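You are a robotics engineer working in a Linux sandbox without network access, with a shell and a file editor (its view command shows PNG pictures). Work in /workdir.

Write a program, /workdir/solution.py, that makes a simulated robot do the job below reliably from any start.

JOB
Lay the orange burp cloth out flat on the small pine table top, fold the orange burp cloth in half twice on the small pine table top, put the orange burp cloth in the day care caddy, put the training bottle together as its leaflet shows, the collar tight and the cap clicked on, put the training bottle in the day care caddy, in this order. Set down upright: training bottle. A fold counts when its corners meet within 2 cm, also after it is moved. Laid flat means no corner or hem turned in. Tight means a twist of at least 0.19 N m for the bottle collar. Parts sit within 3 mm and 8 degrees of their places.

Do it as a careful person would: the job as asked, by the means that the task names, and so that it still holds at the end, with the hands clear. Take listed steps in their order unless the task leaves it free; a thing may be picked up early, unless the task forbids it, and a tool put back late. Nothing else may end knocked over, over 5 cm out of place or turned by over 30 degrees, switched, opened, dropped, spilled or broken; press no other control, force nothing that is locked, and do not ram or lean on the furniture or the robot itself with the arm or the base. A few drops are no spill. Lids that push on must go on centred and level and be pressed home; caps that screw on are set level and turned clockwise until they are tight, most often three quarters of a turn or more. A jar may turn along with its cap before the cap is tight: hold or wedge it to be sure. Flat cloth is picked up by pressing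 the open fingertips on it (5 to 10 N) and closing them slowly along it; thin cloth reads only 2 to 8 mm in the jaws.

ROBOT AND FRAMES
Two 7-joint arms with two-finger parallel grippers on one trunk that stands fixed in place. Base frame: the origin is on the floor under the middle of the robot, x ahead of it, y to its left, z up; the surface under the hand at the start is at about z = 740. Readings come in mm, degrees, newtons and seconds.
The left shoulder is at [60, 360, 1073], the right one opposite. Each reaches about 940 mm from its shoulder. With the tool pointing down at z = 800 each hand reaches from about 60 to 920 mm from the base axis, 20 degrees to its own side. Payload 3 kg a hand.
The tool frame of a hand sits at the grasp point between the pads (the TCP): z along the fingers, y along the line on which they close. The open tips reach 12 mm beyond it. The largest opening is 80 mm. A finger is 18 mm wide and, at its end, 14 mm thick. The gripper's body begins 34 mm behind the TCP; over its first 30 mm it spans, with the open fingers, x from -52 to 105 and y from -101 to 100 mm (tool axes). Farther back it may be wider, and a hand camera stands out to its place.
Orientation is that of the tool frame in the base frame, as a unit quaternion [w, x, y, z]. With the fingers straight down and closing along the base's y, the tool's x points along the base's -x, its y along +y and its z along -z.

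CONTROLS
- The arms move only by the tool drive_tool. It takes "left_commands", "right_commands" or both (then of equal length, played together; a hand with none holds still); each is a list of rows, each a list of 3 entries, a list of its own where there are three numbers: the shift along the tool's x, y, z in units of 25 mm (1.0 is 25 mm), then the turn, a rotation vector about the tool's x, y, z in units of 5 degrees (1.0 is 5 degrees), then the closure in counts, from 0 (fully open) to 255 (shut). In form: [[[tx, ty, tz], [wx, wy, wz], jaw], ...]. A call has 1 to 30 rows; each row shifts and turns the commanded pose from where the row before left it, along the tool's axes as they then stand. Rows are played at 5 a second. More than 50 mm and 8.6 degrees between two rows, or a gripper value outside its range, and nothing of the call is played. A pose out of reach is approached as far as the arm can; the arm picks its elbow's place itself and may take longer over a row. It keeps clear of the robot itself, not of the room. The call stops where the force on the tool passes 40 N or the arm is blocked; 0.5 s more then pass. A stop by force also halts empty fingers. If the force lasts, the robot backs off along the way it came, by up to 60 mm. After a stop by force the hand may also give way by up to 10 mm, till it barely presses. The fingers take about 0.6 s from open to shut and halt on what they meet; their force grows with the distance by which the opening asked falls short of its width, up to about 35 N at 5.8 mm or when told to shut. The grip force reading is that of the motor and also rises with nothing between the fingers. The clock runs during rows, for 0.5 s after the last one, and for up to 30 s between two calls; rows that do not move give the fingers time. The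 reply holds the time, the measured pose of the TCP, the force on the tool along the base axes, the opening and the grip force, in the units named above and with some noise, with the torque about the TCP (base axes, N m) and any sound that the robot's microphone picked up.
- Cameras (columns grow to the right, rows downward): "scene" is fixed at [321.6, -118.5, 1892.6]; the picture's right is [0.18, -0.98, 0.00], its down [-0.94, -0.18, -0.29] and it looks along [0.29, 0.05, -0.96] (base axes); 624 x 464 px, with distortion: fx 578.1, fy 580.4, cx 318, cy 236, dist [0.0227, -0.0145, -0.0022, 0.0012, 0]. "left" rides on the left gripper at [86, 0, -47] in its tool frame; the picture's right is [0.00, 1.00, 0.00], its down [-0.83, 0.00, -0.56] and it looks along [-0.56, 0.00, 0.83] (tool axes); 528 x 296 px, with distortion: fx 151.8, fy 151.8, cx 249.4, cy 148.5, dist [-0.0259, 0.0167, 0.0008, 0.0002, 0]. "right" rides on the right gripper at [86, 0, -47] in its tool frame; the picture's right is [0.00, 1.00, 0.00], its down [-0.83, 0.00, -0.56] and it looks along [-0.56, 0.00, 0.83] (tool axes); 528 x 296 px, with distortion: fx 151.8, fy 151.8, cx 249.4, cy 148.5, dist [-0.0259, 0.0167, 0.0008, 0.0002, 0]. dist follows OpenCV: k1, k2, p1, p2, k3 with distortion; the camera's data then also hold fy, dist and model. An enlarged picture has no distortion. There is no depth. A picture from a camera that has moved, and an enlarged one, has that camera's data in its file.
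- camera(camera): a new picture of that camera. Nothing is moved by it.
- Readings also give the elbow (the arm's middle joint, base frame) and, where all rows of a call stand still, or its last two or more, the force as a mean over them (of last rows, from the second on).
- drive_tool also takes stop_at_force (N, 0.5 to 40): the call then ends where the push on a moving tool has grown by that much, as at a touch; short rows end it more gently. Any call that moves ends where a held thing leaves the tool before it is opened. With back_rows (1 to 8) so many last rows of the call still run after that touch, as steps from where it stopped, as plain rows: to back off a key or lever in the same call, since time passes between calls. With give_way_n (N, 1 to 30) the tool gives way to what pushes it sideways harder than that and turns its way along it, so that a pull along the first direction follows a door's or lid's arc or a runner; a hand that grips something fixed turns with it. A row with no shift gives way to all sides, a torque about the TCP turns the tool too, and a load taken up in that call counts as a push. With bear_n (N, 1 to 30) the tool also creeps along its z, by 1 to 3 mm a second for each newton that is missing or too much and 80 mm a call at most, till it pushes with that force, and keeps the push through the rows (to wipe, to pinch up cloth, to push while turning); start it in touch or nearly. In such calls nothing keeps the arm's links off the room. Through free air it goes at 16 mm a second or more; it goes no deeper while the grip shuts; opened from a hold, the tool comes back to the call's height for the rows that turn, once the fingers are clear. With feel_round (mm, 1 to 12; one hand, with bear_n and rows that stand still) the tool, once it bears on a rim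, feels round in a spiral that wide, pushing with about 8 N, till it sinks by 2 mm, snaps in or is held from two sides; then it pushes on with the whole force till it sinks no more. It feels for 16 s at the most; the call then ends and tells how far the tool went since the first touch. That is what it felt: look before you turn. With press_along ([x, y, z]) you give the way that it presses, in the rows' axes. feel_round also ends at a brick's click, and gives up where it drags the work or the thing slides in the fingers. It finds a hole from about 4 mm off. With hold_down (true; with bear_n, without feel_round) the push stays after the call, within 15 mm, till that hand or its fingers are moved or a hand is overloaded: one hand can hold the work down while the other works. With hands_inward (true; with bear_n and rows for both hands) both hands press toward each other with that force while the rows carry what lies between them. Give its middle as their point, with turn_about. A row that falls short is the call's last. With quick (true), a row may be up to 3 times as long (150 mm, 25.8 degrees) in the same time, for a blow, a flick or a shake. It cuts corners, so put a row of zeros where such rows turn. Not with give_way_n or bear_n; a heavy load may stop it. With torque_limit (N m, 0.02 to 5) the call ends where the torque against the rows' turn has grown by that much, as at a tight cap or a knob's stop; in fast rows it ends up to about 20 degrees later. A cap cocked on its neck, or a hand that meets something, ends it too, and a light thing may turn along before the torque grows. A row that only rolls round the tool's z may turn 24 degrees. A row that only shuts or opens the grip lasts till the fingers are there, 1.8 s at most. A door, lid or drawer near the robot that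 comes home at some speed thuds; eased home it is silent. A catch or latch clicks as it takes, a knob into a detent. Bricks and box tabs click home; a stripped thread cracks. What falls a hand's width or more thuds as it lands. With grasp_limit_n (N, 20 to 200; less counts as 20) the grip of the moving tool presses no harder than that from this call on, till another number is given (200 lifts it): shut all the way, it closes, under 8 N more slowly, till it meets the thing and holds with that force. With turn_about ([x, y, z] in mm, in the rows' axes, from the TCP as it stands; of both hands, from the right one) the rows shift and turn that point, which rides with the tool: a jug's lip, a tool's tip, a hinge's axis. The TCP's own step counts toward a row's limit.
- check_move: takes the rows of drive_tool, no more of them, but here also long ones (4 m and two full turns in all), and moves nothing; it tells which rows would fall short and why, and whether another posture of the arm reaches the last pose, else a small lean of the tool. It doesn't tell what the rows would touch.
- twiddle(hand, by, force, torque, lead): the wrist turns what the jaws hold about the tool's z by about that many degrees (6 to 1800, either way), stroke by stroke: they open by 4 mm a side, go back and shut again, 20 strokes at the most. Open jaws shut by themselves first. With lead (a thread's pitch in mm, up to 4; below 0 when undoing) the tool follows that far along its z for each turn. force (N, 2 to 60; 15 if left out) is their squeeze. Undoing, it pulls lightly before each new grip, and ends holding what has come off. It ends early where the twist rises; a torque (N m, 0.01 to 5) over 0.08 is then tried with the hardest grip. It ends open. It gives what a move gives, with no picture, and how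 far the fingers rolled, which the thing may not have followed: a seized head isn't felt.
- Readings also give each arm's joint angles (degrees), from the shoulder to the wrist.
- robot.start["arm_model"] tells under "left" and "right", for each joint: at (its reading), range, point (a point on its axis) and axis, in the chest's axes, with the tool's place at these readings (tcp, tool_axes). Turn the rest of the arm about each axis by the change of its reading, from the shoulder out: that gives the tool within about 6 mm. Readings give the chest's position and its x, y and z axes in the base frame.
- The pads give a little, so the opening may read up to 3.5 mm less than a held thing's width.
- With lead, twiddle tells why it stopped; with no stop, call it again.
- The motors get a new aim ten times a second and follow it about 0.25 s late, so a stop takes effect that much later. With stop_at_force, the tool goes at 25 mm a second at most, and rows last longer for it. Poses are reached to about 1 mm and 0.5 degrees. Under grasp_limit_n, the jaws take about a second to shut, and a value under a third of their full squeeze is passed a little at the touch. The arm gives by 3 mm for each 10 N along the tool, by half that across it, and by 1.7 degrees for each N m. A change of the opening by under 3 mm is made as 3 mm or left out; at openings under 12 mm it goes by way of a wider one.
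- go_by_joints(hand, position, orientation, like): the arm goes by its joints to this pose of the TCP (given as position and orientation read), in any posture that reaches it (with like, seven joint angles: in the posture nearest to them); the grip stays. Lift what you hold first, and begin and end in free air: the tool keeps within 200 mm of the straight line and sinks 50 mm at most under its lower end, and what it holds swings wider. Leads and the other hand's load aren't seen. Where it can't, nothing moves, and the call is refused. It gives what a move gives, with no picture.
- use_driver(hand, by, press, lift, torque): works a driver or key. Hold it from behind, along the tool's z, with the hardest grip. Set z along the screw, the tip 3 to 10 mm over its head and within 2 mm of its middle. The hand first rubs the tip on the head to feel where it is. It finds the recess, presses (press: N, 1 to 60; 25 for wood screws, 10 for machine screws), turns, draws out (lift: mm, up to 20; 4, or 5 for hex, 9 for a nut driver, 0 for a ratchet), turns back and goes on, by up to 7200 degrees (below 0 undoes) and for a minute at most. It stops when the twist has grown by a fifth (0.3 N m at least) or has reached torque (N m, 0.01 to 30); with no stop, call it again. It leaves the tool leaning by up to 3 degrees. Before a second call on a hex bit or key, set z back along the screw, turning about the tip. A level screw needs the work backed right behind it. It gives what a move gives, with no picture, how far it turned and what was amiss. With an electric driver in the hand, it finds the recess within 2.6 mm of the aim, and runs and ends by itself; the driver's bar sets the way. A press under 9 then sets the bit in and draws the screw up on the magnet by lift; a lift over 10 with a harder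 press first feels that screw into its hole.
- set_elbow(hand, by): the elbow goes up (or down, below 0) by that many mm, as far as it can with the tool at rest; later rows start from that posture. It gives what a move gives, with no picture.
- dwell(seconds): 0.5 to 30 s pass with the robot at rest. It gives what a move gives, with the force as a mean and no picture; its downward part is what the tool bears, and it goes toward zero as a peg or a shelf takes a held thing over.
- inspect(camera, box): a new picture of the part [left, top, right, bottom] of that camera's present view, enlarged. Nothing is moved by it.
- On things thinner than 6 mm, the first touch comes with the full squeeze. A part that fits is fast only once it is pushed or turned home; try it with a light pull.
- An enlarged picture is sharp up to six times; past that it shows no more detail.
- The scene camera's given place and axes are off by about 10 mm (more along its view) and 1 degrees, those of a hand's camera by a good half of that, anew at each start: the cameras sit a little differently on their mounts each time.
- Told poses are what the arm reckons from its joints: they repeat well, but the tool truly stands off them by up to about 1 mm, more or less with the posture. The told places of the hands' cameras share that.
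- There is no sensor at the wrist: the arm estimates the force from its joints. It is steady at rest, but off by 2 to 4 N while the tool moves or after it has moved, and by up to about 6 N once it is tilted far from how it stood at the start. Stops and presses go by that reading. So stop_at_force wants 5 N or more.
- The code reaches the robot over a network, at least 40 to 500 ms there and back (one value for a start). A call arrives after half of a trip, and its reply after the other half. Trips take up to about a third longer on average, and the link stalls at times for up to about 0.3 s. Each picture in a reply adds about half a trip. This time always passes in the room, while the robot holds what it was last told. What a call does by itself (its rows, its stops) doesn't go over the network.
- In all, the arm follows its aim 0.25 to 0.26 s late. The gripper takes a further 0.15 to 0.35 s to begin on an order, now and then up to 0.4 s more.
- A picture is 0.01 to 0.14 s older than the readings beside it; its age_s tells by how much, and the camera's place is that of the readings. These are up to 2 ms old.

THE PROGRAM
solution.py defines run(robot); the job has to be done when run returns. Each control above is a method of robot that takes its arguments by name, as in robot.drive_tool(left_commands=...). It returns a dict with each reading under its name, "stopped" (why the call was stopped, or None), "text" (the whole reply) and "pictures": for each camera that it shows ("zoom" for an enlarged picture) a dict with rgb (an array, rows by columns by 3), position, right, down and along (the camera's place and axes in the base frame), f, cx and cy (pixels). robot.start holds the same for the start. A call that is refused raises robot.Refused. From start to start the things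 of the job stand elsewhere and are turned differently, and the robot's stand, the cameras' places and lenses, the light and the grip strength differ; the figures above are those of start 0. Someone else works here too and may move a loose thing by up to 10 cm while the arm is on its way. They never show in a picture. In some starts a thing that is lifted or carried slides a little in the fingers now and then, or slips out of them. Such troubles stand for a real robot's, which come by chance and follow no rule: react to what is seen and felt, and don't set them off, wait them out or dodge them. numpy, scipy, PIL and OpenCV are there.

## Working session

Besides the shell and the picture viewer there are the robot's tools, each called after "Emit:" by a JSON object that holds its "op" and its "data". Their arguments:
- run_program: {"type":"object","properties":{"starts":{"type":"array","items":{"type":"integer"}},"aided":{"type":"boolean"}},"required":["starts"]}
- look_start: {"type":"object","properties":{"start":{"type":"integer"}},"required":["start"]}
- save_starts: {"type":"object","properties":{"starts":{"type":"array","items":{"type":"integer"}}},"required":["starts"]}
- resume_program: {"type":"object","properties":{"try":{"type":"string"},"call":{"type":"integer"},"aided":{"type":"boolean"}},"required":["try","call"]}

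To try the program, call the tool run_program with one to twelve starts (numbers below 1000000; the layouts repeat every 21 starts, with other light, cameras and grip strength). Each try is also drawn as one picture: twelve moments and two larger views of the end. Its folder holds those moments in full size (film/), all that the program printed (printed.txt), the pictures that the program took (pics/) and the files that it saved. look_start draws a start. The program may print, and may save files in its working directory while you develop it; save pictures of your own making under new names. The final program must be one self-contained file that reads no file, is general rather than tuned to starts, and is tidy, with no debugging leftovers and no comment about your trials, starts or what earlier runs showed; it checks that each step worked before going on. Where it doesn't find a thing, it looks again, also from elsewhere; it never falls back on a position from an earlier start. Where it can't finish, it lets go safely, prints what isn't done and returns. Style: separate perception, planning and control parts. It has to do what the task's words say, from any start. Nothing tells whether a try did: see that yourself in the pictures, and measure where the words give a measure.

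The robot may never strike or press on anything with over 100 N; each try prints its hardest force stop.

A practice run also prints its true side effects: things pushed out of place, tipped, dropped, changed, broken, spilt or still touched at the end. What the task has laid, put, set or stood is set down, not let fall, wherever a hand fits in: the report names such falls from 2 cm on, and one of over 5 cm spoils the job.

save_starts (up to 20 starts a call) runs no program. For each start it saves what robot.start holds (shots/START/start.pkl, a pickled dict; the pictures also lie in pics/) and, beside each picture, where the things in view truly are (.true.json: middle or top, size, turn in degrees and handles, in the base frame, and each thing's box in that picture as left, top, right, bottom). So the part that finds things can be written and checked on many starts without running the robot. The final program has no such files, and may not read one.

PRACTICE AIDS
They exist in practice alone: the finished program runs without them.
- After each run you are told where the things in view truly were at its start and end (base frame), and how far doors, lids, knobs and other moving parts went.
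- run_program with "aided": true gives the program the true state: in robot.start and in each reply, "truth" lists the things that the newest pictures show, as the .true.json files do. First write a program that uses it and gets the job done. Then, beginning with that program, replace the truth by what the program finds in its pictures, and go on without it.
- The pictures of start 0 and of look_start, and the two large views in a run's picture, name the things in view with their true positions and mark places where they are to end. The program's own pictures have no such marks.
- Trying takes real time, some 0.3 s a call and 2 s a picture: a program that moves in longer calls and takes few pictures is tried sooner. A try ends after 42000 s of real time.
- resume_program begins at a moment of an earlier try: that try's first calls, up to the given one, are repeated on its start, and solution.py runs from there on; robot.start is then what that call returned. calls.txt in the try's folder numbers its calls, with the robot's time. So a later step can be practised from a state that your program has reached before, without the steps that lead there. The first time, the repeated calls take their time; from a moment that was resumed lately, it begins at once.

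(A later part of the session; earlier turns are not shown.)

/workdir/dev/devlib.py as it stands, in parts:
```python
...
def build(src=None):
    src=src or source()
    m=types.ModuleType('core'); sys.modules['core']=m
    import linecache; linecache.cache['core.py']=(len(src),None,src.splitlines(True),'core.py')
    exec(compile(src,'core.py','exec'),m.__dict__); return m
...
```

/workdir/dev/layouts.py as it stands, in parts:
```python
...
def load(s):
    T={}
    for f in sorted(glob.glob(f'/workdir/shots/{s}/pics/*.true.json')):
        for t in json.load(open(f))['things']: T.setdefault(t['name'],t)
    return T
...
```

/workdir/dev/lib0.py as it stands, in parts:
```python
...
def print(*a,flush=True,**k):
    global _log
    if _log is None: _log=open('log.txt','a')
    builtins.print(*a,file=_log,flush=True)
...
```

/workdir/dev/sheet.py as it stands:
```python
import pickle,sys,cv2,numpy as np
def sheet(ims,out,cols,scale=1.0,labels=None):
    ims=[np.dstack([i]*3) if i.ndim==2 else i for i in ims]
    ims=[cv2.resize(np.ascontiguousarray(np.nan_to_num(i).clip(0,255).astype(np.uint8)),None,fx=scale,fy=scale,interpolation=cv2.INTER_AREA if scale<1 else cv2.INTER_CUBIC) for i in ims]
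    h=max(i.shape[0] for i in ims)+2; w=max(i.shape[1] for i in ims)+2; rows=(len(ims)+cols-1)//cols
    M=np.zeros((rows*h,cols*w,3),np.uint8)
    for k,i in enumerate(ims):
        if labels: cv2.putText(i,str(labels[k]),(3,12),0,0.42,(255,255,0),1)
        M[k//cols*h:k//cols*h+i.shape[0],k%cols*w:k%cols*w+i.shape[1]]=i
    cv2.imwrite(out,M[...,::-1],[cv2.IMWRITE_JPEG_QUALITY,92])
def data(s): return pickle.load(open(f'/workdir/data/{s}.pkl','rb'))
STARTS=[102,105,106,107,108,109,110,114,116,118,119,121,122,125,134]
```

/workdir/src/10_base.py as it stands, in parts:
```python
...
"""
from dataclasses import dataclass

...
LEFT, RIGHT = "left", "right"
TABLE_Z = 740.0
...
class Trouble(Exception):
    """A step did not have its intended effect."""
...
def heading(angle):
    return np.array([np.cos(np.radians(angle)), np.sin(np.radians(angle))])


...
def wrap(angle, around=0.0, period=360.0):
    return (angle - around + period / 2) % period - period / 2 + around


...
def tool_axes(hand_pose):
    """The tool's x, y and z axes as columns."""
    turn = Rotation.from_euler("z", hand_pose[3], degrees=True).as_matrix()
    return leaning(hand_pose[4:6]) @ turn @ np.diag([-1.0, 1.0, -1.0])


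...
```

View /workdir/view/a.jpg

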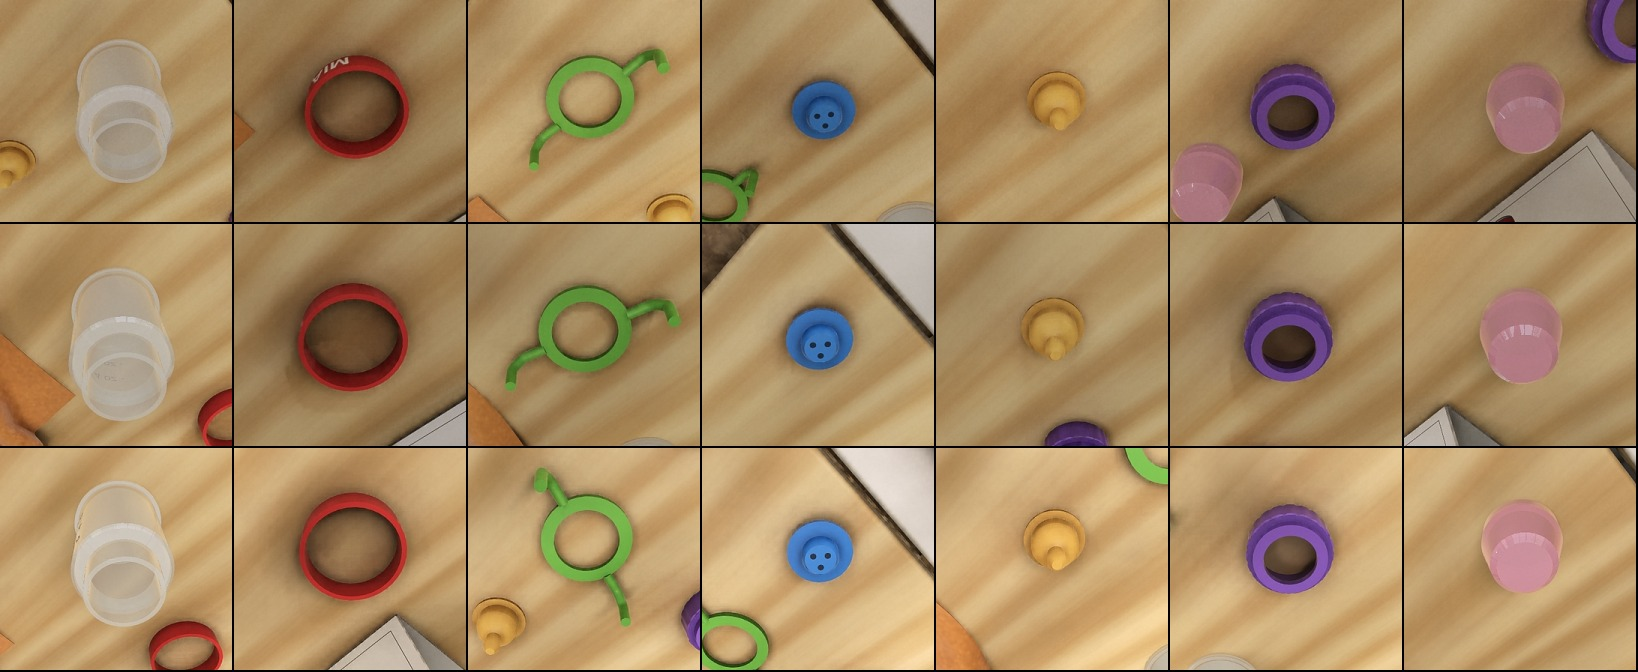

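```bash
cd /workdir; cat > src/30_vision.py <<'E'


# ======================================================================================
# Perception: cameras and colours
# ======================================================================================

@dataclass(frozen=True)
class Colour:
    """A sector in the plane of log(red/green) and log(blue/green), with the pine top at its origin."""
    hue: float
    spread: float
    weakest: float
    strongest: float = 9.0


def ramp(value, threshold, width):
    return np.clip(0.5 + (value - threshold) / width, 0, 1)


class Grid:
    """A level lattice of points over a rectangle; the first index runs along x, the second along y."""

    def __init__(self, low, high, pitch):
        self.low, self.pitch = np.array(low, float), pitch
        steps = [np.arange(a, b, pitch) for a, b in zip(low, high)]
        self.xy = np.stack(np.meshgrid(*steps, indexing="ij"), -1)

    @classmethod
    def around(cls, centre, half, pitch):
        return cls(np.asarray(centre)[:2] - half, np.asarray(centre)[:2] + half + pitch / 2, pitch)

    def locate(self, pixels):
        """Positions of OpenCV's (column, row) points in an image over this grid."""
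        return self.low + self.pitch * np.asarray(pixels, float).reshape(-1, 2)[:, ::-1]

    def best(self, scores):
        """The position and the value of the highest score."""
        index = np.unravel_index(np.nan_to_num(scores, nan=-1e9).argmax(), scores.shape)
        return self.xy[index], scores[index]


class View:
    """A hand camera's picture. mount is the camera's error of place and turn, wood the pine top's tint."""

    def __init__(self, picture, mount=np.zeros(6), wood=np.zeros(2)):
        told = np.array([picture["right"], picture["down"], picture["along"]], float)
        self.axes = Rotation.from_rotvec(mount[3:], degrees=True).as_matrix() @ told
        self.centre = np.array(picture["position"], float) + mount[:3] @ told
        self.focal = np.array([picture["f"], picture.get("fy", picture["f"])], float)
        self.principal = np.array([picture["cx"], picture["cy"]], float)
        self.distortion = np.array(picture.get("dist", np.zeros(5)), float)
        self.rgb, self.wood = np.asarray(picture["rgb"], np.float32), wood

    @cached_property
    def log_colour(self):
        return np.log(cv2.GaussianBlur(self.rgb, (0, 0), 0.7) + 6.0)

    @cached_property
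    def tint(self):
        return (self.log_colour[..., [0, 2]] - self.log_colour[..., [1]] - self.wood).astype(np.float32)

    def likeness(self, colour):
        """For each pixel, from 0 to 1, how well it has that colour."""
        strength = np.linalg.norm(self.tint, axis=2)
        off_hue = np.abs(wrap(np.degrees(np.arctan2(self.tint[..., 1], self.tint[..., 0])) - colour.hue))
        return (ramp(strength, colour.weakest, colour.weakest) * ramp(-strength, -colour.strongest, 0.15)
                * ramp(-off_hue, -colour.spread, 15.0))

    def project(self, xy, z):
        """Pixels of the points xy (..., 2) at height z; far off the picture for points that are out of view."""
        local = (xy - self.centre[:2]) @ self.axes[:, :2].T + np.multiply.outer(z - self.centre[2], self.axes[:, 2])
        depth = np.maximum(local[..., 2], 1e-3)
        x, y = np.clip(local[..., 0] / depth, -3, 3), np.clip(local[..., 1] / depth, -3, 3)
        k1, k2, p1, p2, k3 = self.distortion
        r2 = x * x + y * y
        gain = 1 + r2 * (k1 + r2 * (k2 + r2 * k3))
        bent = np.stack([x * gain + 2 * p1 * x * y + p2 * (r2 + 2 * x * x),
                         y * gain + p1 * (r2 + 2 * y * y) + 2 * p2 * x * y], -1)
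        return bent * self.focal + self.principal

    def sample(self, image, xy, z=TABLE_Z, lowest=BEYOND_FINGERS):
        """The values of image at the points xy (..., 2) at height z; NaN where the camera cannot see them."""
        pixels = self.project(xy, z).astype(np.float32)
        rows = max(1, int(self.principal[1] + lowest * self.focal[1]))
        values = cv2.remap(np.ascontiguousarray(image[:rows], np.float32), pixels.reshape(-1, pixels.shape[-2], 2),
                           None, cv2.INTER_LINEAR, borderValue=(np.nan,) * 4)
        return values.reshape(pixels.shape[:-1] + image.shape[2:])


def find_wood_tint(pictures):
    """The commonest warm tint straight under the camera, which is that of the pine top."""
    views = [View(picture) for picture in pictures]
    tints = np.concatenate([v.sample(v.tint, Grid.around(v.centre + [120, 0, 0], 250, 4.0).xy).reshape(-1, 2)
                            for v in views])
    tints = tints[np.isfinite(tints[:, 0])]
    warm = tints[(tints[:, 1] < -0.18) & (tints[:, 0] < 0.36)]
    if len(warm) < 500:
        raise Trouble("a hand camera does not see the pine table")
    tint = np.median(warm, axis=0)
    for _ in range(5):
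        tint = np.mean(tints[np.linalg.norm(tints - tint, axis=1) < 0.1], axis=0)
    return tint


def blur_within(values, valid, sigma):
    weight = cv2.GaussianBlur(valid.astype(np.float32), (0, 0), sigma)
    return cv2.GaussianBlur(np.where(valid, values, 0).astype(np.float32), (0, 0), sigma) / (weight + 1e-6)


def plane_motion(picture, mount, xy):
    """How the table points xy seem to move in a picture's top view for each change of the mount, (..., 2, 6)."""
    view = View(picture, mount)
    rays = np.dstack([xy - view.centre[:2], np.full(xy.shape[:2], TABLE_Z - view.centre[2])]) @ view.axes.T
    columns = []
    for change in np.eye(6) * 0.01:
        moved = View(picture, mount + change)
        turned = rays @ moved.axes
        seen_at = moved.centre[:2] + turned[..., :2] * (TABLE_Z - moved.centre[2]) / turned[..., 2:]
        columns.append((seen_at - xy) / 0.01)
    return np.stack(columns, -1)


def find_mount_error(pictures, wood):
    """How the camera really sits on its hand: the error at which the table looks alike from several poses."""
    views = [View(picture, wood=wood) for picture in pictures]
    grid = Grid.around(views[0].centre + [100, 0, 0], 360, 3.0)
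    motions = np.array([plane_motion(picture, np.zeros(6), grid.xy) for picture in pictures])
    prior = np.diag(1 / np.array([6.0, 6.0, 6.0, 0.6, 0.6, 0.6]) ** 2)
    mount = np.zeros(6)
    for sigma in (4, 4, 4, 2, 2, 2, 1, 1, 1, 1):
        details, slopes, usable = [], [], []
        for picture, view, motion in zip(pictures, views, motions):
            planes = View(picture, mount).sample(np.dstack([view.tint, view.log_colour[..., 1]]), grid.xy)
            wooden = np.linalg.norm(planes[..., :2], axis=2) < 0.17
            if sigma > 2:
                valid, values = np.isfinite(planes[..., 0]), wooden * 0.3
                near_wood = cv2.GaussianBlur(wooden.astype(np.float32), (0, 0), 3 * sigma) > 0.6
            else:
                valid, values = ndimage.binary_erosion(wooden, iterations=2), planes[..., 2]
                near_wood = valid
            details.append(blur_within(values, valid, sigma) - blur_within(values, valid, 3 * sigma))
            slopes.append(np.stack(np.gradient(details[-1], grid.pitch), -1))
            usable.append(ndimage.binary_erosion(valid, iterations=2 * sigma) & near_wood)
        normal, pull = np.zeros((6, 6)), np.zeros(6)
        for a, b in combinations(range(len(pictures)), 2):
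            both = usable[a] & usable[b]
            if both.sum() < 100:
                continue
            miss = (details[a] - details[b])[both]
            change = np.einsum("ni,nij->nj", (slopes[a] + slopes[b])[both] / 2, motions[a][both] - motions[b][both])
            weight = 1 / (miss ** 2 + 4 * np.median(miss ** 2) + 1e-9) / (4 * sigma ** 2)
            normal += change.T @ (change * weight[:, None])
            pull += change.T @ (miss * weight)
        mount = mount + np.linalg.solve(normal + prior, pull - prior @ mount)
    return mount


def outline_match(view, likeness, profile, places, base_z, margin, lowest=BEYOND_FINGERS):
    """How well a round thing's outline is drawn by likeness, for each of the places (..., 2) of its axis.

    profile lists (radius, height over base_z). NaN where too little of the outline is in view.
    """
    radii, heights = np.array(profile, float).T
    drop = view.centre[2] - base_z
    gains = drop / np.maximum(drop - heights, 1.0)
    normals = heading(np.arange(0.0, 360.0, 10.0)).T
    offsets = places - view.centre[:2]
    outermost = (gains * ((offsets @ normals.T)[..., None] + radii)).argmax(-1)
    rim = view.centre[:2] + gains[outermost, None] * (offsets[..., None, :] + radii[outermost, None] * normals)
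    contrast = (view.sample(likeness, rim - margin * normals, base_z, lowest)
                - view.sample(likeness, rim + margin * normals, base_z, lowest))
    seen = np.isfinite(contrast).sum(-1)
    return np.where(seen > len(normals) * 0.6, np.nansum(contrast, -1) / np.maximum(seen, 1), np.nan)
E
sed -i 's/^from dataclasses import dataclass/from dataclasses import dataclass\nfrom functools import cached_property\nfrom itertools import combinations/; s/^CAMERA_ON_TOOL = .*/&\nBEYOND_FINGERS = 0.26/' src/10_base.py
cat > src/35_parts.py <<'E'


@dataclass(frozen=True)
class Part:
    name: str
    colour: Colour
    profile: tuple


BOTTLE = Part("bottle", Colour(115, 30, 0.13, 0.42), ((32, 0), (32, 4), (28.8, 76), (20.5, 98)))
BAND = Part("name band", Colour(3, 25, 0.35), ((32.5, 0), (32.5, 18)))
RING = Part("handle ring", Colour(-141, 30, 0.25), ((30, 0), (30, 5)))
VENT = Part("air vent", Colour(130, 20, 0.6), ((16.5, 0), (20.5, 10), (20.5, 12), (11.5, 22)))
NIPPLE = Part("nipple", Colour(-70, 18, 0.17), ((20.5, 0), (20.5, 2.5), (5.7, 34)))
COLLAR = Part("collar", Colour(75, 20, 0.55), ((27, 0), (27, 18), (22.5, 24)))
CAP = Part("cap", Colour(66, 25, 0.22, 0.62), ((26.5, 0), (26.5, 12), (21, 43)))
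PARTS = (BOTTLE, BAND, RING, VENT, NIPPLE, COLLAR, CAP)


def fit_outline(view, part, near, reach, base_z=TABLE_Z):
    """The place of a part's axis within reach of near, and how well its outline fits there."""
    likeness = view.likeness(part.colour)
    for half, pitch, margin in ((reach, 1.5, 2.0), (2.0, 0.2, 1.0)):
        grid = Grid.around(near, half, pitch)
        sigma = 0.6 * margin * view.focal[0] / np.linalg.norm(view.centre - [*near, base_z])
        scores = outline_match(view, cv2.GaussianBlur(likeness, (0, 0), sigma), part.profile, grid.xy, base_z, margin)
        near, score = grid.best(scores)
    return near, score
E
cat > dev/t_cal.py <<'E'
from devlib import *; from sheet import *
K=build(); globals().update({k:v for k,v in K.__dict__.items() if not k.startswith('__')})
NM=dict(zip(PARTS,['training bottle','name band','handle ring','air vent','bottle nipple','bottle collar','travel cap']))
out={}; E=[]
for s in STARTS:
    D=data(s)
    for h in (LEFT,RIGHT):
        pics=[D['pics'][f'cal{i}{h}'] for i in range(5)]; t=time.time(); w=find_wood_tint(pics)
        m=find_mount_error(pics,w); t=time.time()-t; out[s,h]=(m,w)
        print(s,h[0],np.array2string(m,precision=2),np.array2string(w,precision=2),'%.1fs'%t,end=' ')
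        if h==LEFT:
            e=[];sc=[]
            for p,n in NM.items():
                c=np.array(D['truth'][n]['centre'][:2]); xy,q=fit_outline(View(D['pics'][n],m,w),p,c,15); e.append(xy-c); sc.append(q)
            e=np.array(e); E.append(e); print('err',np.median(e,0),np.abs(e-np.median(e,0)).max(1),np.array2string(np.array(sc),precision=2))
        else: print()
print(np.nanmedian(np.array(E)-np.median(E,1,keepdims=True),0))
pickle.dump(out,open('/workdir/data/mounts.pk','wb'))
E
cd dev; python3 t_cal.py
```

```text
102 l [-2.65  1.86  3.59  0.42 -0.91 -0.87] [ 0.19 -0.38] 0.6s err [-1.3 -1.5] [0.2 0.5 0.2 0.7 0.4 0.4 4. ] [0.65 0.69 0.74 0.83 0.69 0.59 0.36]
102 r [-2.05  2.62  0.89 -0.06 -0.33 -0.45] [ 0.22 -0.42] 0.5s 
105 l [ 1.48 -5.94  5.    0.43  0.18 -0.71] [ 0.17 -0.34] 0.5s err [-0.2  0.2] [1.1 0.2 0.6 0.4 0.4 0.4 0.6] [0.76 0.71 0.72 0.82 0.76 0.7  0.3 ]
105 r [ 0.58 -1.35  1.67 -0.11 -0.83 -0.03] [ 0.21 -0.37] 0.5s 
106 l [ 0.88  5.34 -5.04 -0.64  0.07  0.54] [ 0.15 -0.3 ] 0.5s err [3.4 1.1] [0.7 0.6 0.7 0.8 0.2 0.5 3.4] [0.69 0.69 0.73 0.77 0.74 0.56 0.32]
106 r [ 4.65 -1.54 -4.14  0.28  0.3   0.41] [ 0.17 -0.32] 0.5s 
107 l [-0.42 -7.06  7.6   1.29 -0.86 -0.28] [ 0.22 -0.33] 0.6s err [-2.4 -0.6] [0.7 0.4 0.3 0.  0.2 0.2 4.6] [0.73 0.62 0.69 0.82 0.51 0.7  0.33]
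107 r [-2.91 -2.77  5.52  0.37 -0.17 -0.48] [ 0.29 -0.39] 0.5s 
108 l [ 3.72  0.39 -4.04 -0.06 -0.2  -0.21] [ 0.14 -0.3 ] 0.5s err [3.6 0.6] [0.9 0.2 0.4 0.5 0.2 0.4 3.6] [0.52 0.75 0.76 0.8  0.7  0.63 0.33]
108 r [ 2.07 -2.04 -0.12  0.9  -0.3  -0.24] [ 0.16 -0.32] 0.5s 
109 l [ 6.37  1.91 -8.78 -0.46  0.1   0.27] [ 0.21 -0.41] 0.6s err [ 1.9 -1.7] [1.3 0.5 0.4 0.2 0.6 0.6 3.4] [0.75 0.78 0.76 0.82 0.77 0.61 0.33]
109 r [-0.65  3.62 -3.25 -0.88  0.21  0.39] [ 0.22 -0.41] 0.5s 
110 l [ 0.89  2.59 -4.47  0.23  0.62  0.17] [ 0.18 -0.35] 0.6s err [3.4 1.9] [0.5 0.5 0.  0.4 1.3 0.8 2.2] [0.75 0.75 0.75 0.81 0.76 0.64 0.33]
110 r [ 1.53  1.67 -1.98  0.63 -0.15 -1.2 ] [ 0.24 -0.41] 0.5s 
114 l [ 2.43 -0.7  -0.79  0.34 -0.57 -0.34] [ 0.2  -0.34] 0.6s err [-0.9 -0. ] [0.6 0.8 0.4 0.6 1.  0.2 4.2] [0.74 0.68 0.66 0.81 0.79 0.65 0.33]
114 r [-1.46  3.59 -2.16 -0.33 -0.06 -0.23] [ 0.18 -0.33] 0.5s 
116 l [ 6.36 -3.37 -2.64  0.79 -0.48 -0.23] [ 0.2  -0.34] 0.6s err [-3.6  1.5] [0.9 0.3 0.4 0.4 0.2 0.6 4.5] [0.52 0.77 0.75 0.82 0.7  0.56 0.32]
116 r [ 1.79 -0.36 -1.33  0.56 -0.59  0.09] [ 0.18 -0.35] 0.5s 
118 l [ 2.21  4.01 -6.77 -0.55  0.14  1.28] [ 0.17 -0.36] 0.6s err [2.6 0.8] [0.6 0.2 0.2 0.4 0.2 0.4 3.9] [0.72 0.67 0.75 0.82 0.75 0.64 0.34]
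118 r [-3.61 -1.33  4.55  0.62 -0.12 -1.01] [ 0.23 -0.4 ] 0.5s 
119 l [ 1.29  5.53 -7.41  0.12  0.3   0.4 ] [ 0.21 -0.36] 0.6s err [ 2.4 -1.3] [0.6 0.7 0.1 0.3 0.7 0.4 1. ] [0.76 0.78 0.77 0.81 0.78 0.6  0.3 ]
119 r [ 3.91  0.42 -5.45  0.22  0.04  0.61] [ 0.25 -0.41] 0.6s 
121 l [-3.08  2.39  1.5   0.16 -0.35  0.18] [ 0.17 -0.32] 0.6s err [-2.8  0.2] [0.4 0.2 0.2 0.8 0.2 0.6 4.5] [0.71 0.75 0.76 0.82 0.72 0.61 0.31]
121 r [ 0.73  3.68 -4.96 -0.32  0.29  0.54] [ 0.16 -0.45] 0.5s 
122 l [ 0.83 -3.19  2.32  1.05 -0.87 -0.  ] [ 0.13 -0.34] 0.6s err [-1.1  0.6] [0.4 0.3 0.4 0.  0.3 0.3 3.6] [0.69 0.7  0.73 0.82 0.74 0.67 0.33]
122 r [ 1.45  1.89 -3.32  0.11  0.81  0.02] [ 0.22 -0.39] 0.5s 
125 l [-4.14 -0.7   5.52  0.    0.11 -0.31] [ 0.15 -0.35] 0.6s err [ 1.7 -0. ] [0.6 0.4 0.2 0.7 0.4 0.4 4.3] [0.77 0.78 0.73 0.78 0.78 0.65 0.32]
125 r [-4.01 -0.75  7.94  0.59 -1.6  -0.4 ] [ 0.19 -0.37] 0.5s 
134 l [-6.31 -5.62 12.77  0.34 -1.03 -0.36] [ 0.19 -0.29] 0.6s err [-1.5  0.4] [0.8 0.4 0.5 0.6 0.2 0.4 4.5] [0.74 0.67 0.63 0.8  0.6  0.7  0.32]
134 r [ 3.67  3.53 -7.54  0.57  0.62  0.08] [ 0.23 -0.34] 0.6s 
[[ 0.5 -0.4]
 [-0.2  0. ]
 [ 0.   0. ]
 [ 0.   0. ]
 [-0.2  0.2]
 [ 0.  -0.4]
 [-3.9  2.6]]
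```

```bash
cd /workdir/dev; cat > t_true.py <<'E'
# true mounts from truth positions of parts
from devlib import *; from sheet import *
K=build(); globals().update({k:v for k,v in K.__dict__.items() if not k.startswith('__')})
NM=dict(zip(PARTS,['training bottle','name band','handle ring','air vent','bottle nipple','bottle collar','travel cap']))
M=pickle.load(open('/workdir/data/mounts.pk','rb')); out={}
for s in STARTS:
    D=data(s)
    for h in (LEFT,RIGHT):
        m,w=M[s,h]; obs=[]
        for k,pic in D['pics'].items():
            if pic['hand']!=h: continue
            v=View(pic,m,w)
            for p in (BAND,RING,VENT,COLLAR):
                c=np.array(D['truth'][NM[p]]['centre'][:2])
                if not np.isfinite(v.sample(v.rgb,c[None]+[[30,30],[-30,-30],[30,-30],[-30,30]])).all(): continue
                xy,q=fit_outline(v,p,c,12)
                if q>0.3:
                    z=740+p.profile[-1][1]/2; obs.append((pic,v.project(xy,z),c,z,np.linalg.norm(v.centre-[*c,z])/v.focal[0]*(3 if 'dist' not in pic else 1)))
        def f(mm): return np.r_[np.concatenate([(View(pic,mm).project(c,z)-px)*(1 if 'dist' in pic else 1/3) for pic,px,c,z,g in obs])/0.3,mm/[6,6,6,.6,.6,.6]]
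        r=optimize.least_squares(f,m,loss='soft_l1'); sd=np.sqrt(np.diag(np.linalg.inv(r.jac.T@r.jac)))
        print(s,h[0],len(obs),np.array2string(r.x,precision=2),'rms %.2f'%(np.sqrt(np.mean(r.fun[:-6]**2))*.3),'sd',np.array2string(sd,precision=1),'est-true',np.array2string(m-r.x,precision=2)); out[s,h]=r.x
pickle.dump(out,open('/workdir/data/true_mounts.pk','wb'))
E
python3 t_true.py
```

```text
102 l 20 [ 3.1   2.28  3.54  0.26  0.03 -0.49] rms 0.45 sd [0.5 0.6 0.6 0.1 0.1 0.1] est-true [-5.75 -0.42  0.05  0.17 -0.94 -0.38]
102 r 1 [ 1.39  2.39 -0.28  0.12 -0.11 -0.27] rms 0.01 sd [5.6 5.2 5.  0.5 0.4 0.5] est-true [-3.44  0.23  1.17 -0.18 -0.23 -0.18]
105 l 27 [ 0.26 -4.46  4.74  0.09 -0.13 -0.77] rms 0.42 sd [0.6 0.7 0.8 0.1 0.1 0.1] est-true [ 1.22 -1.48  0.26  0.35  0.31  0.07]
105 r 6 [ 3.18  2.76  3.78 -0.6  -0.61  0.02] rms 0.15 sd [1.4 2.4 1.9 0.2 0.2 0.2] est-true [-2.6  -4.11 -2.11  0.49 -0.22 -0.05]
106 l 19 [-4.51  2.45 -5.45 -0.31 -0.48  0.05] rms 0.34 sd [0.7 0.8 0.9 0.2 0.1 0.1] est-true [ 5.39  2.88  0.41 -0.33  0.55  0.5 ]
106 r 2 [ 0.55 -0.27 -0.94  0.07 -0.11  0.12] rms 0.03 sd [4.1 4.3 4.6 0.4 0.4 0.4] est-true [ 4.1  -1.28 -3.2   0.21  0.41  0.29]
107 l 26 [ 3.64 -3.41  9.4   0.59 -0.41  0.13] rms 0.41 sd [0.5 0.5 0.7 0.1 0.1 0.1] est-true [-4.05 -3.65 -1.79  0.71 -0.45 -0.42]
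107 r 5 [-1.33  2.57 12.22 -0.46 -0.1  -0.09] rms 0.41 sd [3.4 4.2 3.1 0.3 0.4 0.4] est-true [-1.58 -5.34 -6.69  0.83 -0.07 -0.39]
108 l 22 [-1.55 -2.99 -5.95  0.33 -0.78 -0.51] rms 0.18 sd [0.6 0.7 0.6 0.1 0.1 0.1] est-true [ 5.27  3.38  1.91 -0.39  0.58  0.3 ]
108 r 5 [ 5.21  5.32  3.76 -0.01 -0.02 -0.21] rms 0.26 sd [2.1 2.8 2.2 0.3 0.2 0.3] est-true [-3.14 -7.36 -3.88  0.91 -0.28 -0.03]
109 l 21 [  5.82  -0.93 -11.29  -0.25   0.    -0.01] rms 0.29 sd [0.6 0.7 0.7 0.1 0.1 0.1] est-true [ 0.55  2.83  2.51 -0.21  0.1   0.28]
109 r 4 [ 3.29 -3.99 -6.58 -0.21  0.66 -0.1 ] rms 0.14 sd [2.6 4.9 2.9 0.3 0.3 0.4] est-true [-3.94  7.61  3.33 -0.67 -0.46  0.49]
110 l 25 [-5.88 -0.49 -6.91  0.78 -0.08 -0.14] rms 0.29 sd [0.5 0.7 0.5 0.1 0.1 0.1] est-true [ 6.77  3.08  2.44 -0.55  0.7   0.31]
110 r 9 [ 6.84  5.19 -0.79  0.24  0.23 -0.64] rms 0.18 sd [1.5 1.5 0.7 0.2 0.2 0.1] est-true [-5.31 -3.52 -1.18  0.39 -0.37 -0.56]
114 l 32 [ 3.83  0.03  1.19  0.23 -0.47 -0.07] rms 0.20 sd [0.6 0.6 0.6 0.1 0.1 0.1] est-true [-1.39 -0.73 -1.98  0.11 -0.1  -0.27]
114 r 4 [-0.85 -1.18 -1.79 -0.12  0.2  -0.68] rms 0.40 sd [3.3 4.8 4.  0.2 0.4 0.4] est-true [-0.61  4.77 -0.37 -0.21 -0.26  0.45]
116 l 26 [ 8.2   1.17  2.61  0.26 -0.42  0.19] rms 0.65 sd [0.7 0.7 0.7 0.1 0.1 0.1] est-true [-1.84 -4.54 -5.25  0.53 -0.06 -0.42]
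116 r 5 [ 5.93 -3.35 -4.5   0.88  0.01 -0.29] rms 0.15 sd [2.  3.5 2.4 0.3 0.3 0.2] est-true [-4.13  2.99  3.17 -0.32 -0.6   0.38]
118 l 24 [-1.96  1.25 -6.33 -0.26 -0.22  0.53] rms 0.22 sd [0.6 0.6 0.7 0.1 0.1 0.1] est-true [ 4.16  2.76 -0.45 -0.29  0.36  0.75]
118 r 4 [ 0.61  3.62  0.86  0.37  0.46 -0.11] rms 0.12 sd [2.3 4.4 3.  0.3 0.3 0.3] est-true [-4.22 -4.96  3.69  0.26 -0.58 -0.9 ]
119 l 28 [ 0.01  2.58 -9.28  0.37  0.21 -0.07] rms 0.42 sd [0.7 0.8 0.9 0.2 0.1 0.1] est-true [ 1.28  2.95  1.87 -0.25  0.09  0.47]
119 r 8 [ 3.35  1.69 -5.73  0.13 -0.05  0.38] rms 0.26 sd [1.6 2.5 2.3 0.2 0.2 0.2] est-true [ 0.56 -1.27  0.28  0.1   0.09  0.23]
121 l 25 [ 0.46  4.66  2.41 -0.03  0.02  0.12] rms 0.36 sd [0.5 0.6 0.5 0.1 0.1 0.1] est-true [-3.54 -2.28 -0.91  0.19 -0.37  0.05]
121 r 4 [-3.15  0.32 -4.41  0.05 -0.13  0.27] rms 0.15 sd [3.8 3.9 3.2 0.3 0.4 0.4] est-true [ 3.88  3.36 -0.56 -0.37  0.42  0.27]
122 l 30 [ 2.71 -0.08  2.77  0.52 -0.56  0.28] rms 0.32 sd [0.6 0.5 0.6 0.1 0.1 0.1] est-true [-1.87 -3.11 -0.45  0.53 -0.31 -0.28]Traceback (most recent call last):
  File "/workdir/dev/t_true.py", line 20, in <module>
    r=optimize.least_squares(f,m,loss='soft_l1'); sd=np.sqrt(np.diag(np.linalg.inv(r.jac.T@r.jac)))
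    return func(*args, **kwargs)
    vector_fun = VectorFunction(
        fun_wrapped,
    ...<6 lines>...
        workers=workers
    )
    self._update_fun()
    ~~~~~~~~~~~~~~~~^^
    self.f = self.fun_wrapped(xp_copy(self.x))
             ~~~~~~~~~~~~~~~~^^^^^^^^^^^^^^^^^
    return np.atleast_1d(self.fun(x))
                         ~~~~~~~~^^^
    return self.f(x, *self.args, **self.kwargs)
           ~~~~~~^^^^^^^^^^^^^^^^^^^^^^^^^^^^^^
  File "/workdir/dev/t_true.py", line 19, in f
    def f(mm): return np.r_[np.concatenate([(View(pic,mm).project(c,z)-px)*(1 if 'dist' in pic else 1/3) for pic,px,c,z,g in obs])/0.3,mm/[6,6,6,.6,.6,.6]]
                            ~~~~~~~~~~~~~~^^^^^^^^^^^^^^^^^^^^^^^^^^^^^^^^^^^^^^^^^^^^^^^^^^^^^^^^^^^^^^^^^^^^^^^^^^^^^^^^^^^^^^^^
ValueError: need at least one array to concatenate
```

```bash
cd /workdir/dev; sed -i 's/for h in (LEFT,RIGHT):/for h in (LEFT,):/' t_true.py; python3 t_true.py >/dev/null; python3 -c "
from sheet import *
ims=[]
for s in (110,107,134):
    P=data(s)['pics']
    for k in ('cal0left','cal4right'): ims+=[np.hstack([P[k]['rgb'][180:260,150:215],P[k]['rgb'][180:260,290:355]])]
sheet(ims,'../view/a.jpg',2,5)"
```

```text
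(no output)
```

View /workdir/view/a.jpg

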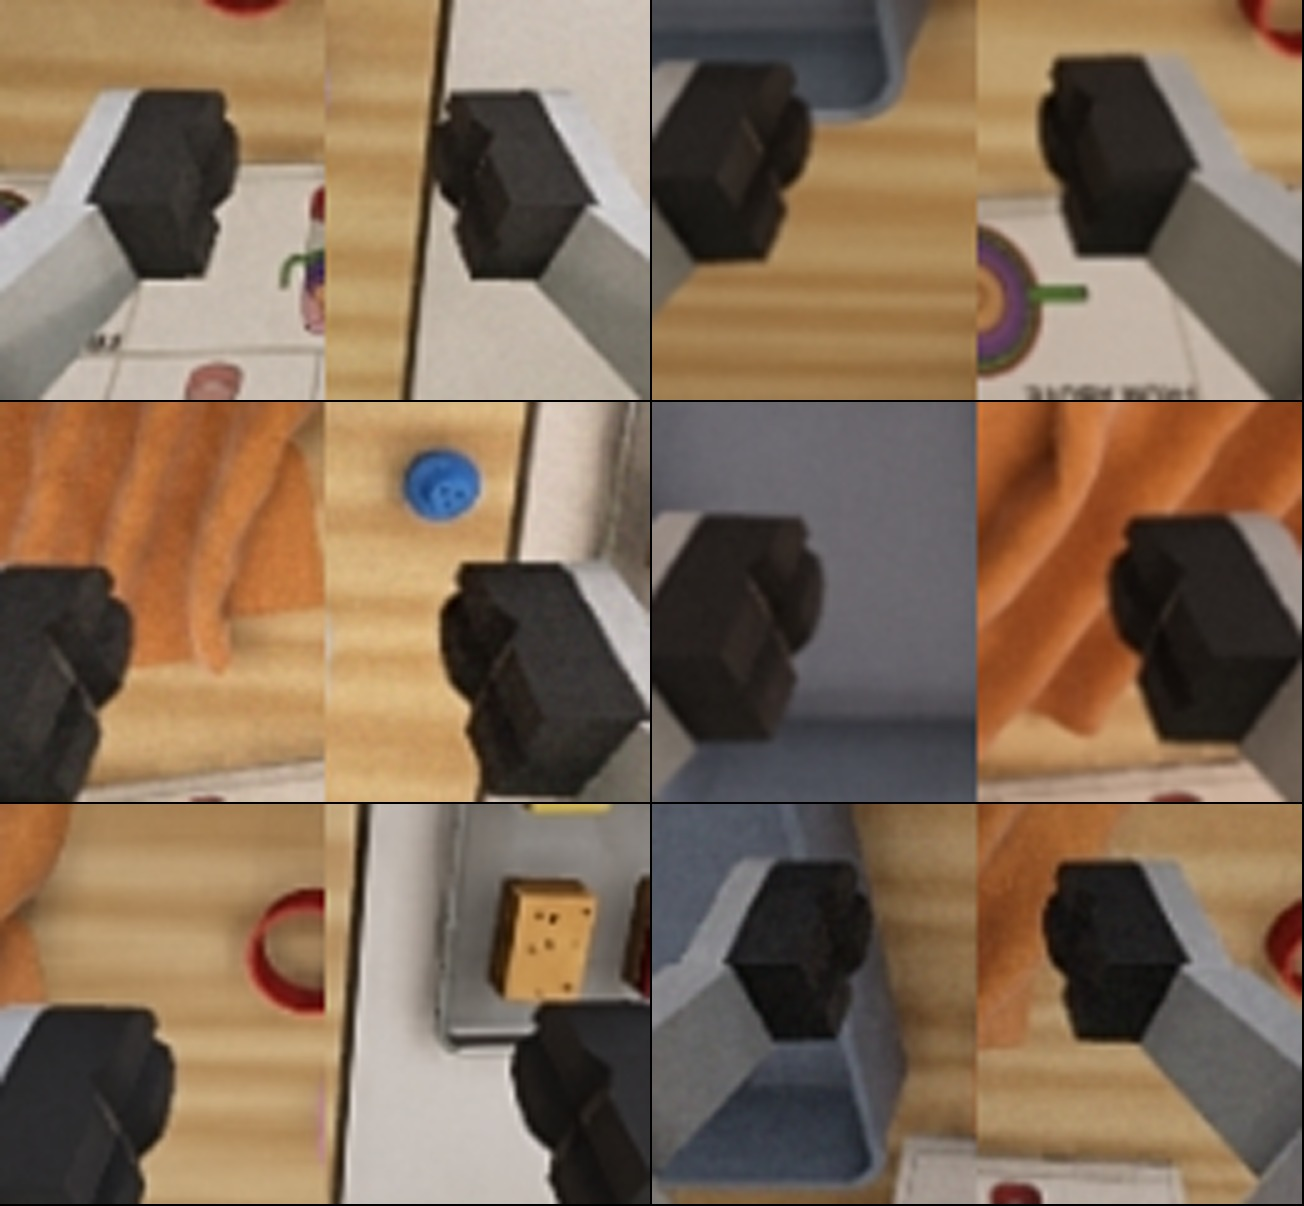

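```bash
cd /workdir/dev; cat > t_pad.py <<'E'
from devlib import *; from sheet import *
K=build(); globals().update({k:v for k,v in K.__dict__.items() if not k.startswith('__')})
TM=pickle.load(open('/workdir/data/true_mounts.pk','rb'))
def pads(pics):
    bright=np.max([np.mean(p['rgb'],2) for p in pics],0)[165:280,115:385]
    dark=ndimage.binary_opening(bright<0.43*np.median(bright),iterations=2)
    lab,n=ndimage.label(dark); sz=ndimage.sum(dark,lab,range(1,n+1)); ids=np.argsort(sz)[-2:]+1
    c=np.array(ndimage.center_of_mass(dark,lab,ids))[:,::-1]+[115,165]
    return c[np.argsort(c[:,0])],sz[ids-1],dark
obs=[];ims=[]
for s in STARTS:
    D=data(s)
    for h in (LEFT,RIGHT):
        pics=[D['pics'][f'cal{i}{h}'] for i in range(5)]; c,sz,d=pads(pics); ims.append(d*255.)
        if h==LEFT: obs.append((pics[0],TM[s,h],c,sz))
sheet(ims,'../view/a.jpg',6,0.8)
def f(p):
    out=[]
    for pic,m,c,sz in obs:
        v=View(pic,m); P=pic['pose'][:3]+np.array([[p[0],-p[1],p[2]],[p[0],p[1],p[2]]])@tool_axes(pic['pose']).T
        out.append((v.project(P[:,:2],P[:,2])-c).ravel())
    return np.array(out)
r=optimize.least_squares(lambda p:f(p).ravel(),[0,45,0]); print(r.x); print(np.c_[f(r.x),[o[3] for o in obs]])
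pic=obs[0][0]; told=np.array([pic['right'],pic['down'],pic['along']]); R=tool_axes(pic['pose'])
print(np.array2string(told@(pic['pose'][:3]+R@[r.x[0],r.x[1],r.x[2]]-pic['position']),precision=2), told@(pic['pose'][:3]-pic['position']),np.array2string(told@R,precision=4))
E
python3 t_pad.py
```

```text
[ 3.4 43.8  0.6]
[[   2.5    0.2    1.5   -0.3 1055.  1128. ]
 [   2.7   -1.9    0.6   -2.7 1182.  1188. ]
 [  -4.6   -2.1    0.8   -2.8  669.   731. ]
 [   2.1   -1.8   -1.3   -1.  1344.  1454. ]
 [   0.5   -0.9    1.2   -1.2  743.   798. ]
 [  -1.3   -0.5   -1.3   -1.3  691.   732. ]
 [   2.2   -1.5    1.3   -2.2  799.   853. ]
 [  -0.2    2.6    0.8    2.   933.  1051. ]
 [  -6.8    3.8   -0.2    3.6  836.   990. ]
 [  -3.1    0.5   -1.2    0.5  794.   832. ]
 [  -1.9    1.9   -2.3    1.9  700.   743. ]
 [   0.4    0.4   -1.1    0.2 1076.  1090. ]
 [   2.4   -0.4   -0.1   -0.6 1074.  1182. ]
 [   2.8    1.1    1.4    1.1 1084.  1205. ]
 [  -0.7    0.6   -2.     0.3 1590.  1699. ]]
[43.95 39.47 84.98] [ 0.2 42.6 86.4] [[ 0.0009  1.     -0.0007]
 [-0.827   0.0004 -0.5623]
 [-0.5623  0.001   0.827 ]]
```

View /workdir/view/a.jpg

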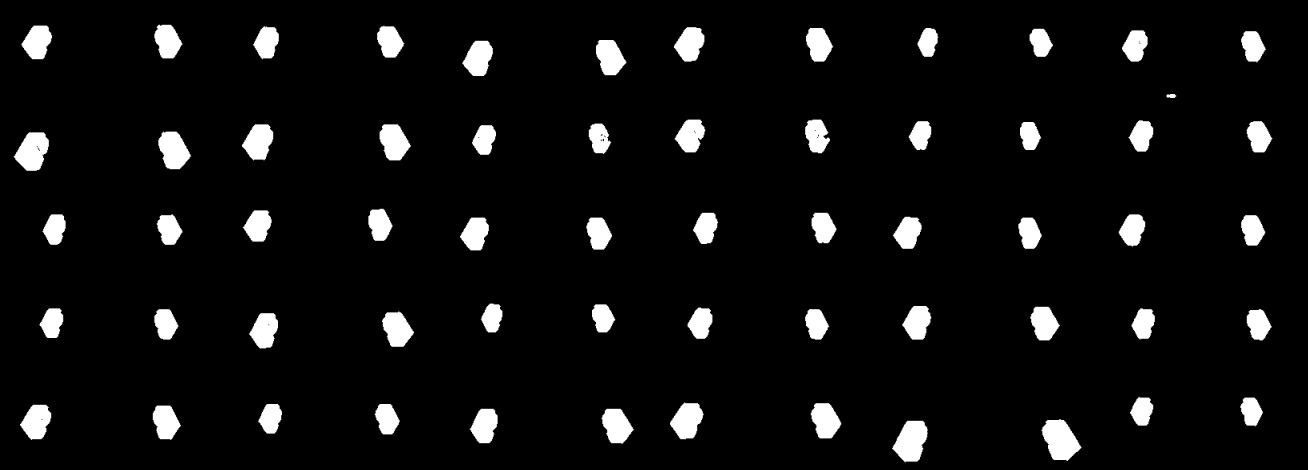

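```bash
cd /workdir/dev; python3 - <<'E'
from sheet import *
for s in STARTS:
    P=data(s)['pics']
    print(s,[(round(p['f'],1),round(p['fy'],1),round(p['cx'],1),round(p['cy'],1),np.round(p['dist'],3).tolist()) for p in (P['cal0left'],P['cal0right'])])
ims=[data(s)['pics']['cal2left']['rgb'][170:296,110:390] for s in (106,116,107,108,134,118)]
sheet(ims,'../view/a.jpg',2,2.5,(106,116,107,108,134,118))
E
```

```text
102 [(151.8, 151.8, 249.4, 148.5, [-0.026, 0.017, 0.001, 0.0, 0.0]), (151.8, 151.8, 249.4, 148.5, [-0.026, 0.017, 0.001, 0.0, 0.0])]
105 [(151.8, 151.8, 249.4, 148.5, [-0.026, 0.017, 0.001, 0.0, 0.0]), (151.8, 151.8, 249.4, 148.5, [-0.026, 0.017, 0.001, 0.0, 0.0])]
106 [(151.8, 151.8, 249.4, 148.5, [-0.026, 0.017, 0.001, 0.0, 0.0]), (151.8, 151.8, 249.4, 148.5, [-0.026, 0.017, 0.001, 0.0, 0.0])]
107 [(151.8, 151.8, 249.4, 148.5, [-0.026, 0.017, 0.001, 0.0, 0.0]), (151.8, 151.8, 249.4, 148.5, [-0.026, 0.017, 0.001, 0.0, 0.0])]
108 [(151.8, 151.8, 249.4, 148.5, [-0.026, 0.017, 0.001, 0.0, 0.0]), (151.8, 151.8, 249.4, 148.5, [-0.026, 0.017, 0.001, 0.0, 0.0])]
109 [(151.8, 151.8, 249.4, 148.5, [-0.026, 0.017, 0.001, 0.0, 0.0]), (151.8, 151.8, 249.4, 148.5, [-0.026, 0.017, 0.001, 0.0, 0.0])]
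110 [(151.8, 151.8, 249.4, 148.5, [-0.026, 0.017, 0.001, 0.0, 0.0]), (151.8, 151.8, 249.4, 148.5, [-0.026, 0.017, 0.001, 0.0, 0.0])]
114 [(151.8, 151.8, 249.4, 148.5, [-0.026, 0.017, 0.001, 0.0, 0.0]), (151.8, 151.8, 249.4, 148.5, [-0.026, 0.017, 0.001, 0.0, 0.0])]
116 [(151.8, 151.8, 249.4, 148.5, [-0.026, 0.017, 0.001, 0.0, 0.0]), (151.8, 151.8, 249.4, 148.5, [-0.026, 0.017, 0.001, 0.0, 0.0])]
118 [(151.8, 151.8, 249.4, 148.5, [-0.026, 0.017, 0.001, 0.0, 0.0]), (151.8, 151.8, 249.4, 148.5, [-0.026, 0.017, 0.001, 0.0, 0.0])]
119 [(151.8, 151.8, 249.4, 148.5, [-0.026, 0.017, 0.001, 0.0, 0.0]), (151.8, 151.8, 249.4, 148.5, [-0.026, 0.017, 0.001, 0.0, 0.0])]
121 [(151.8, 151.8, 249.4, 148.5, [-0.026, 0.017, 0.001, 0.0, 0.0]), (151.8, 151.8, 249.4, 148.5, [-0.026, 0.017, 0.001, 0.0, 0.0])]
122 [(151.8, 151.8, 249.4, 148.5, [-0.026, 0.017, 0.001, 0.0, 0.0]), (151.8, 151.8, 249.4, 148.5, [-0.026, 0.017, 0.001, 0.0, 0.0])]
125 [(151.8, 151.8, 249.4, 148.5, [-0.026, 0.017, 0.001, 0.0, 0.0]), (151.8, 151.8, 249.4, 148.5, [-0.026, 0.017, 0.001, 0.0, 0.0])]
134 [(151.8, 151.8, 249.4, 148.5, [-0.026, 0.017, 0.001, 0.0, 0.0]), (151.8, 151.8, 249.4, 148.5, [-0.026, 0.017, 0.001, 0.0, 0.0])]
```

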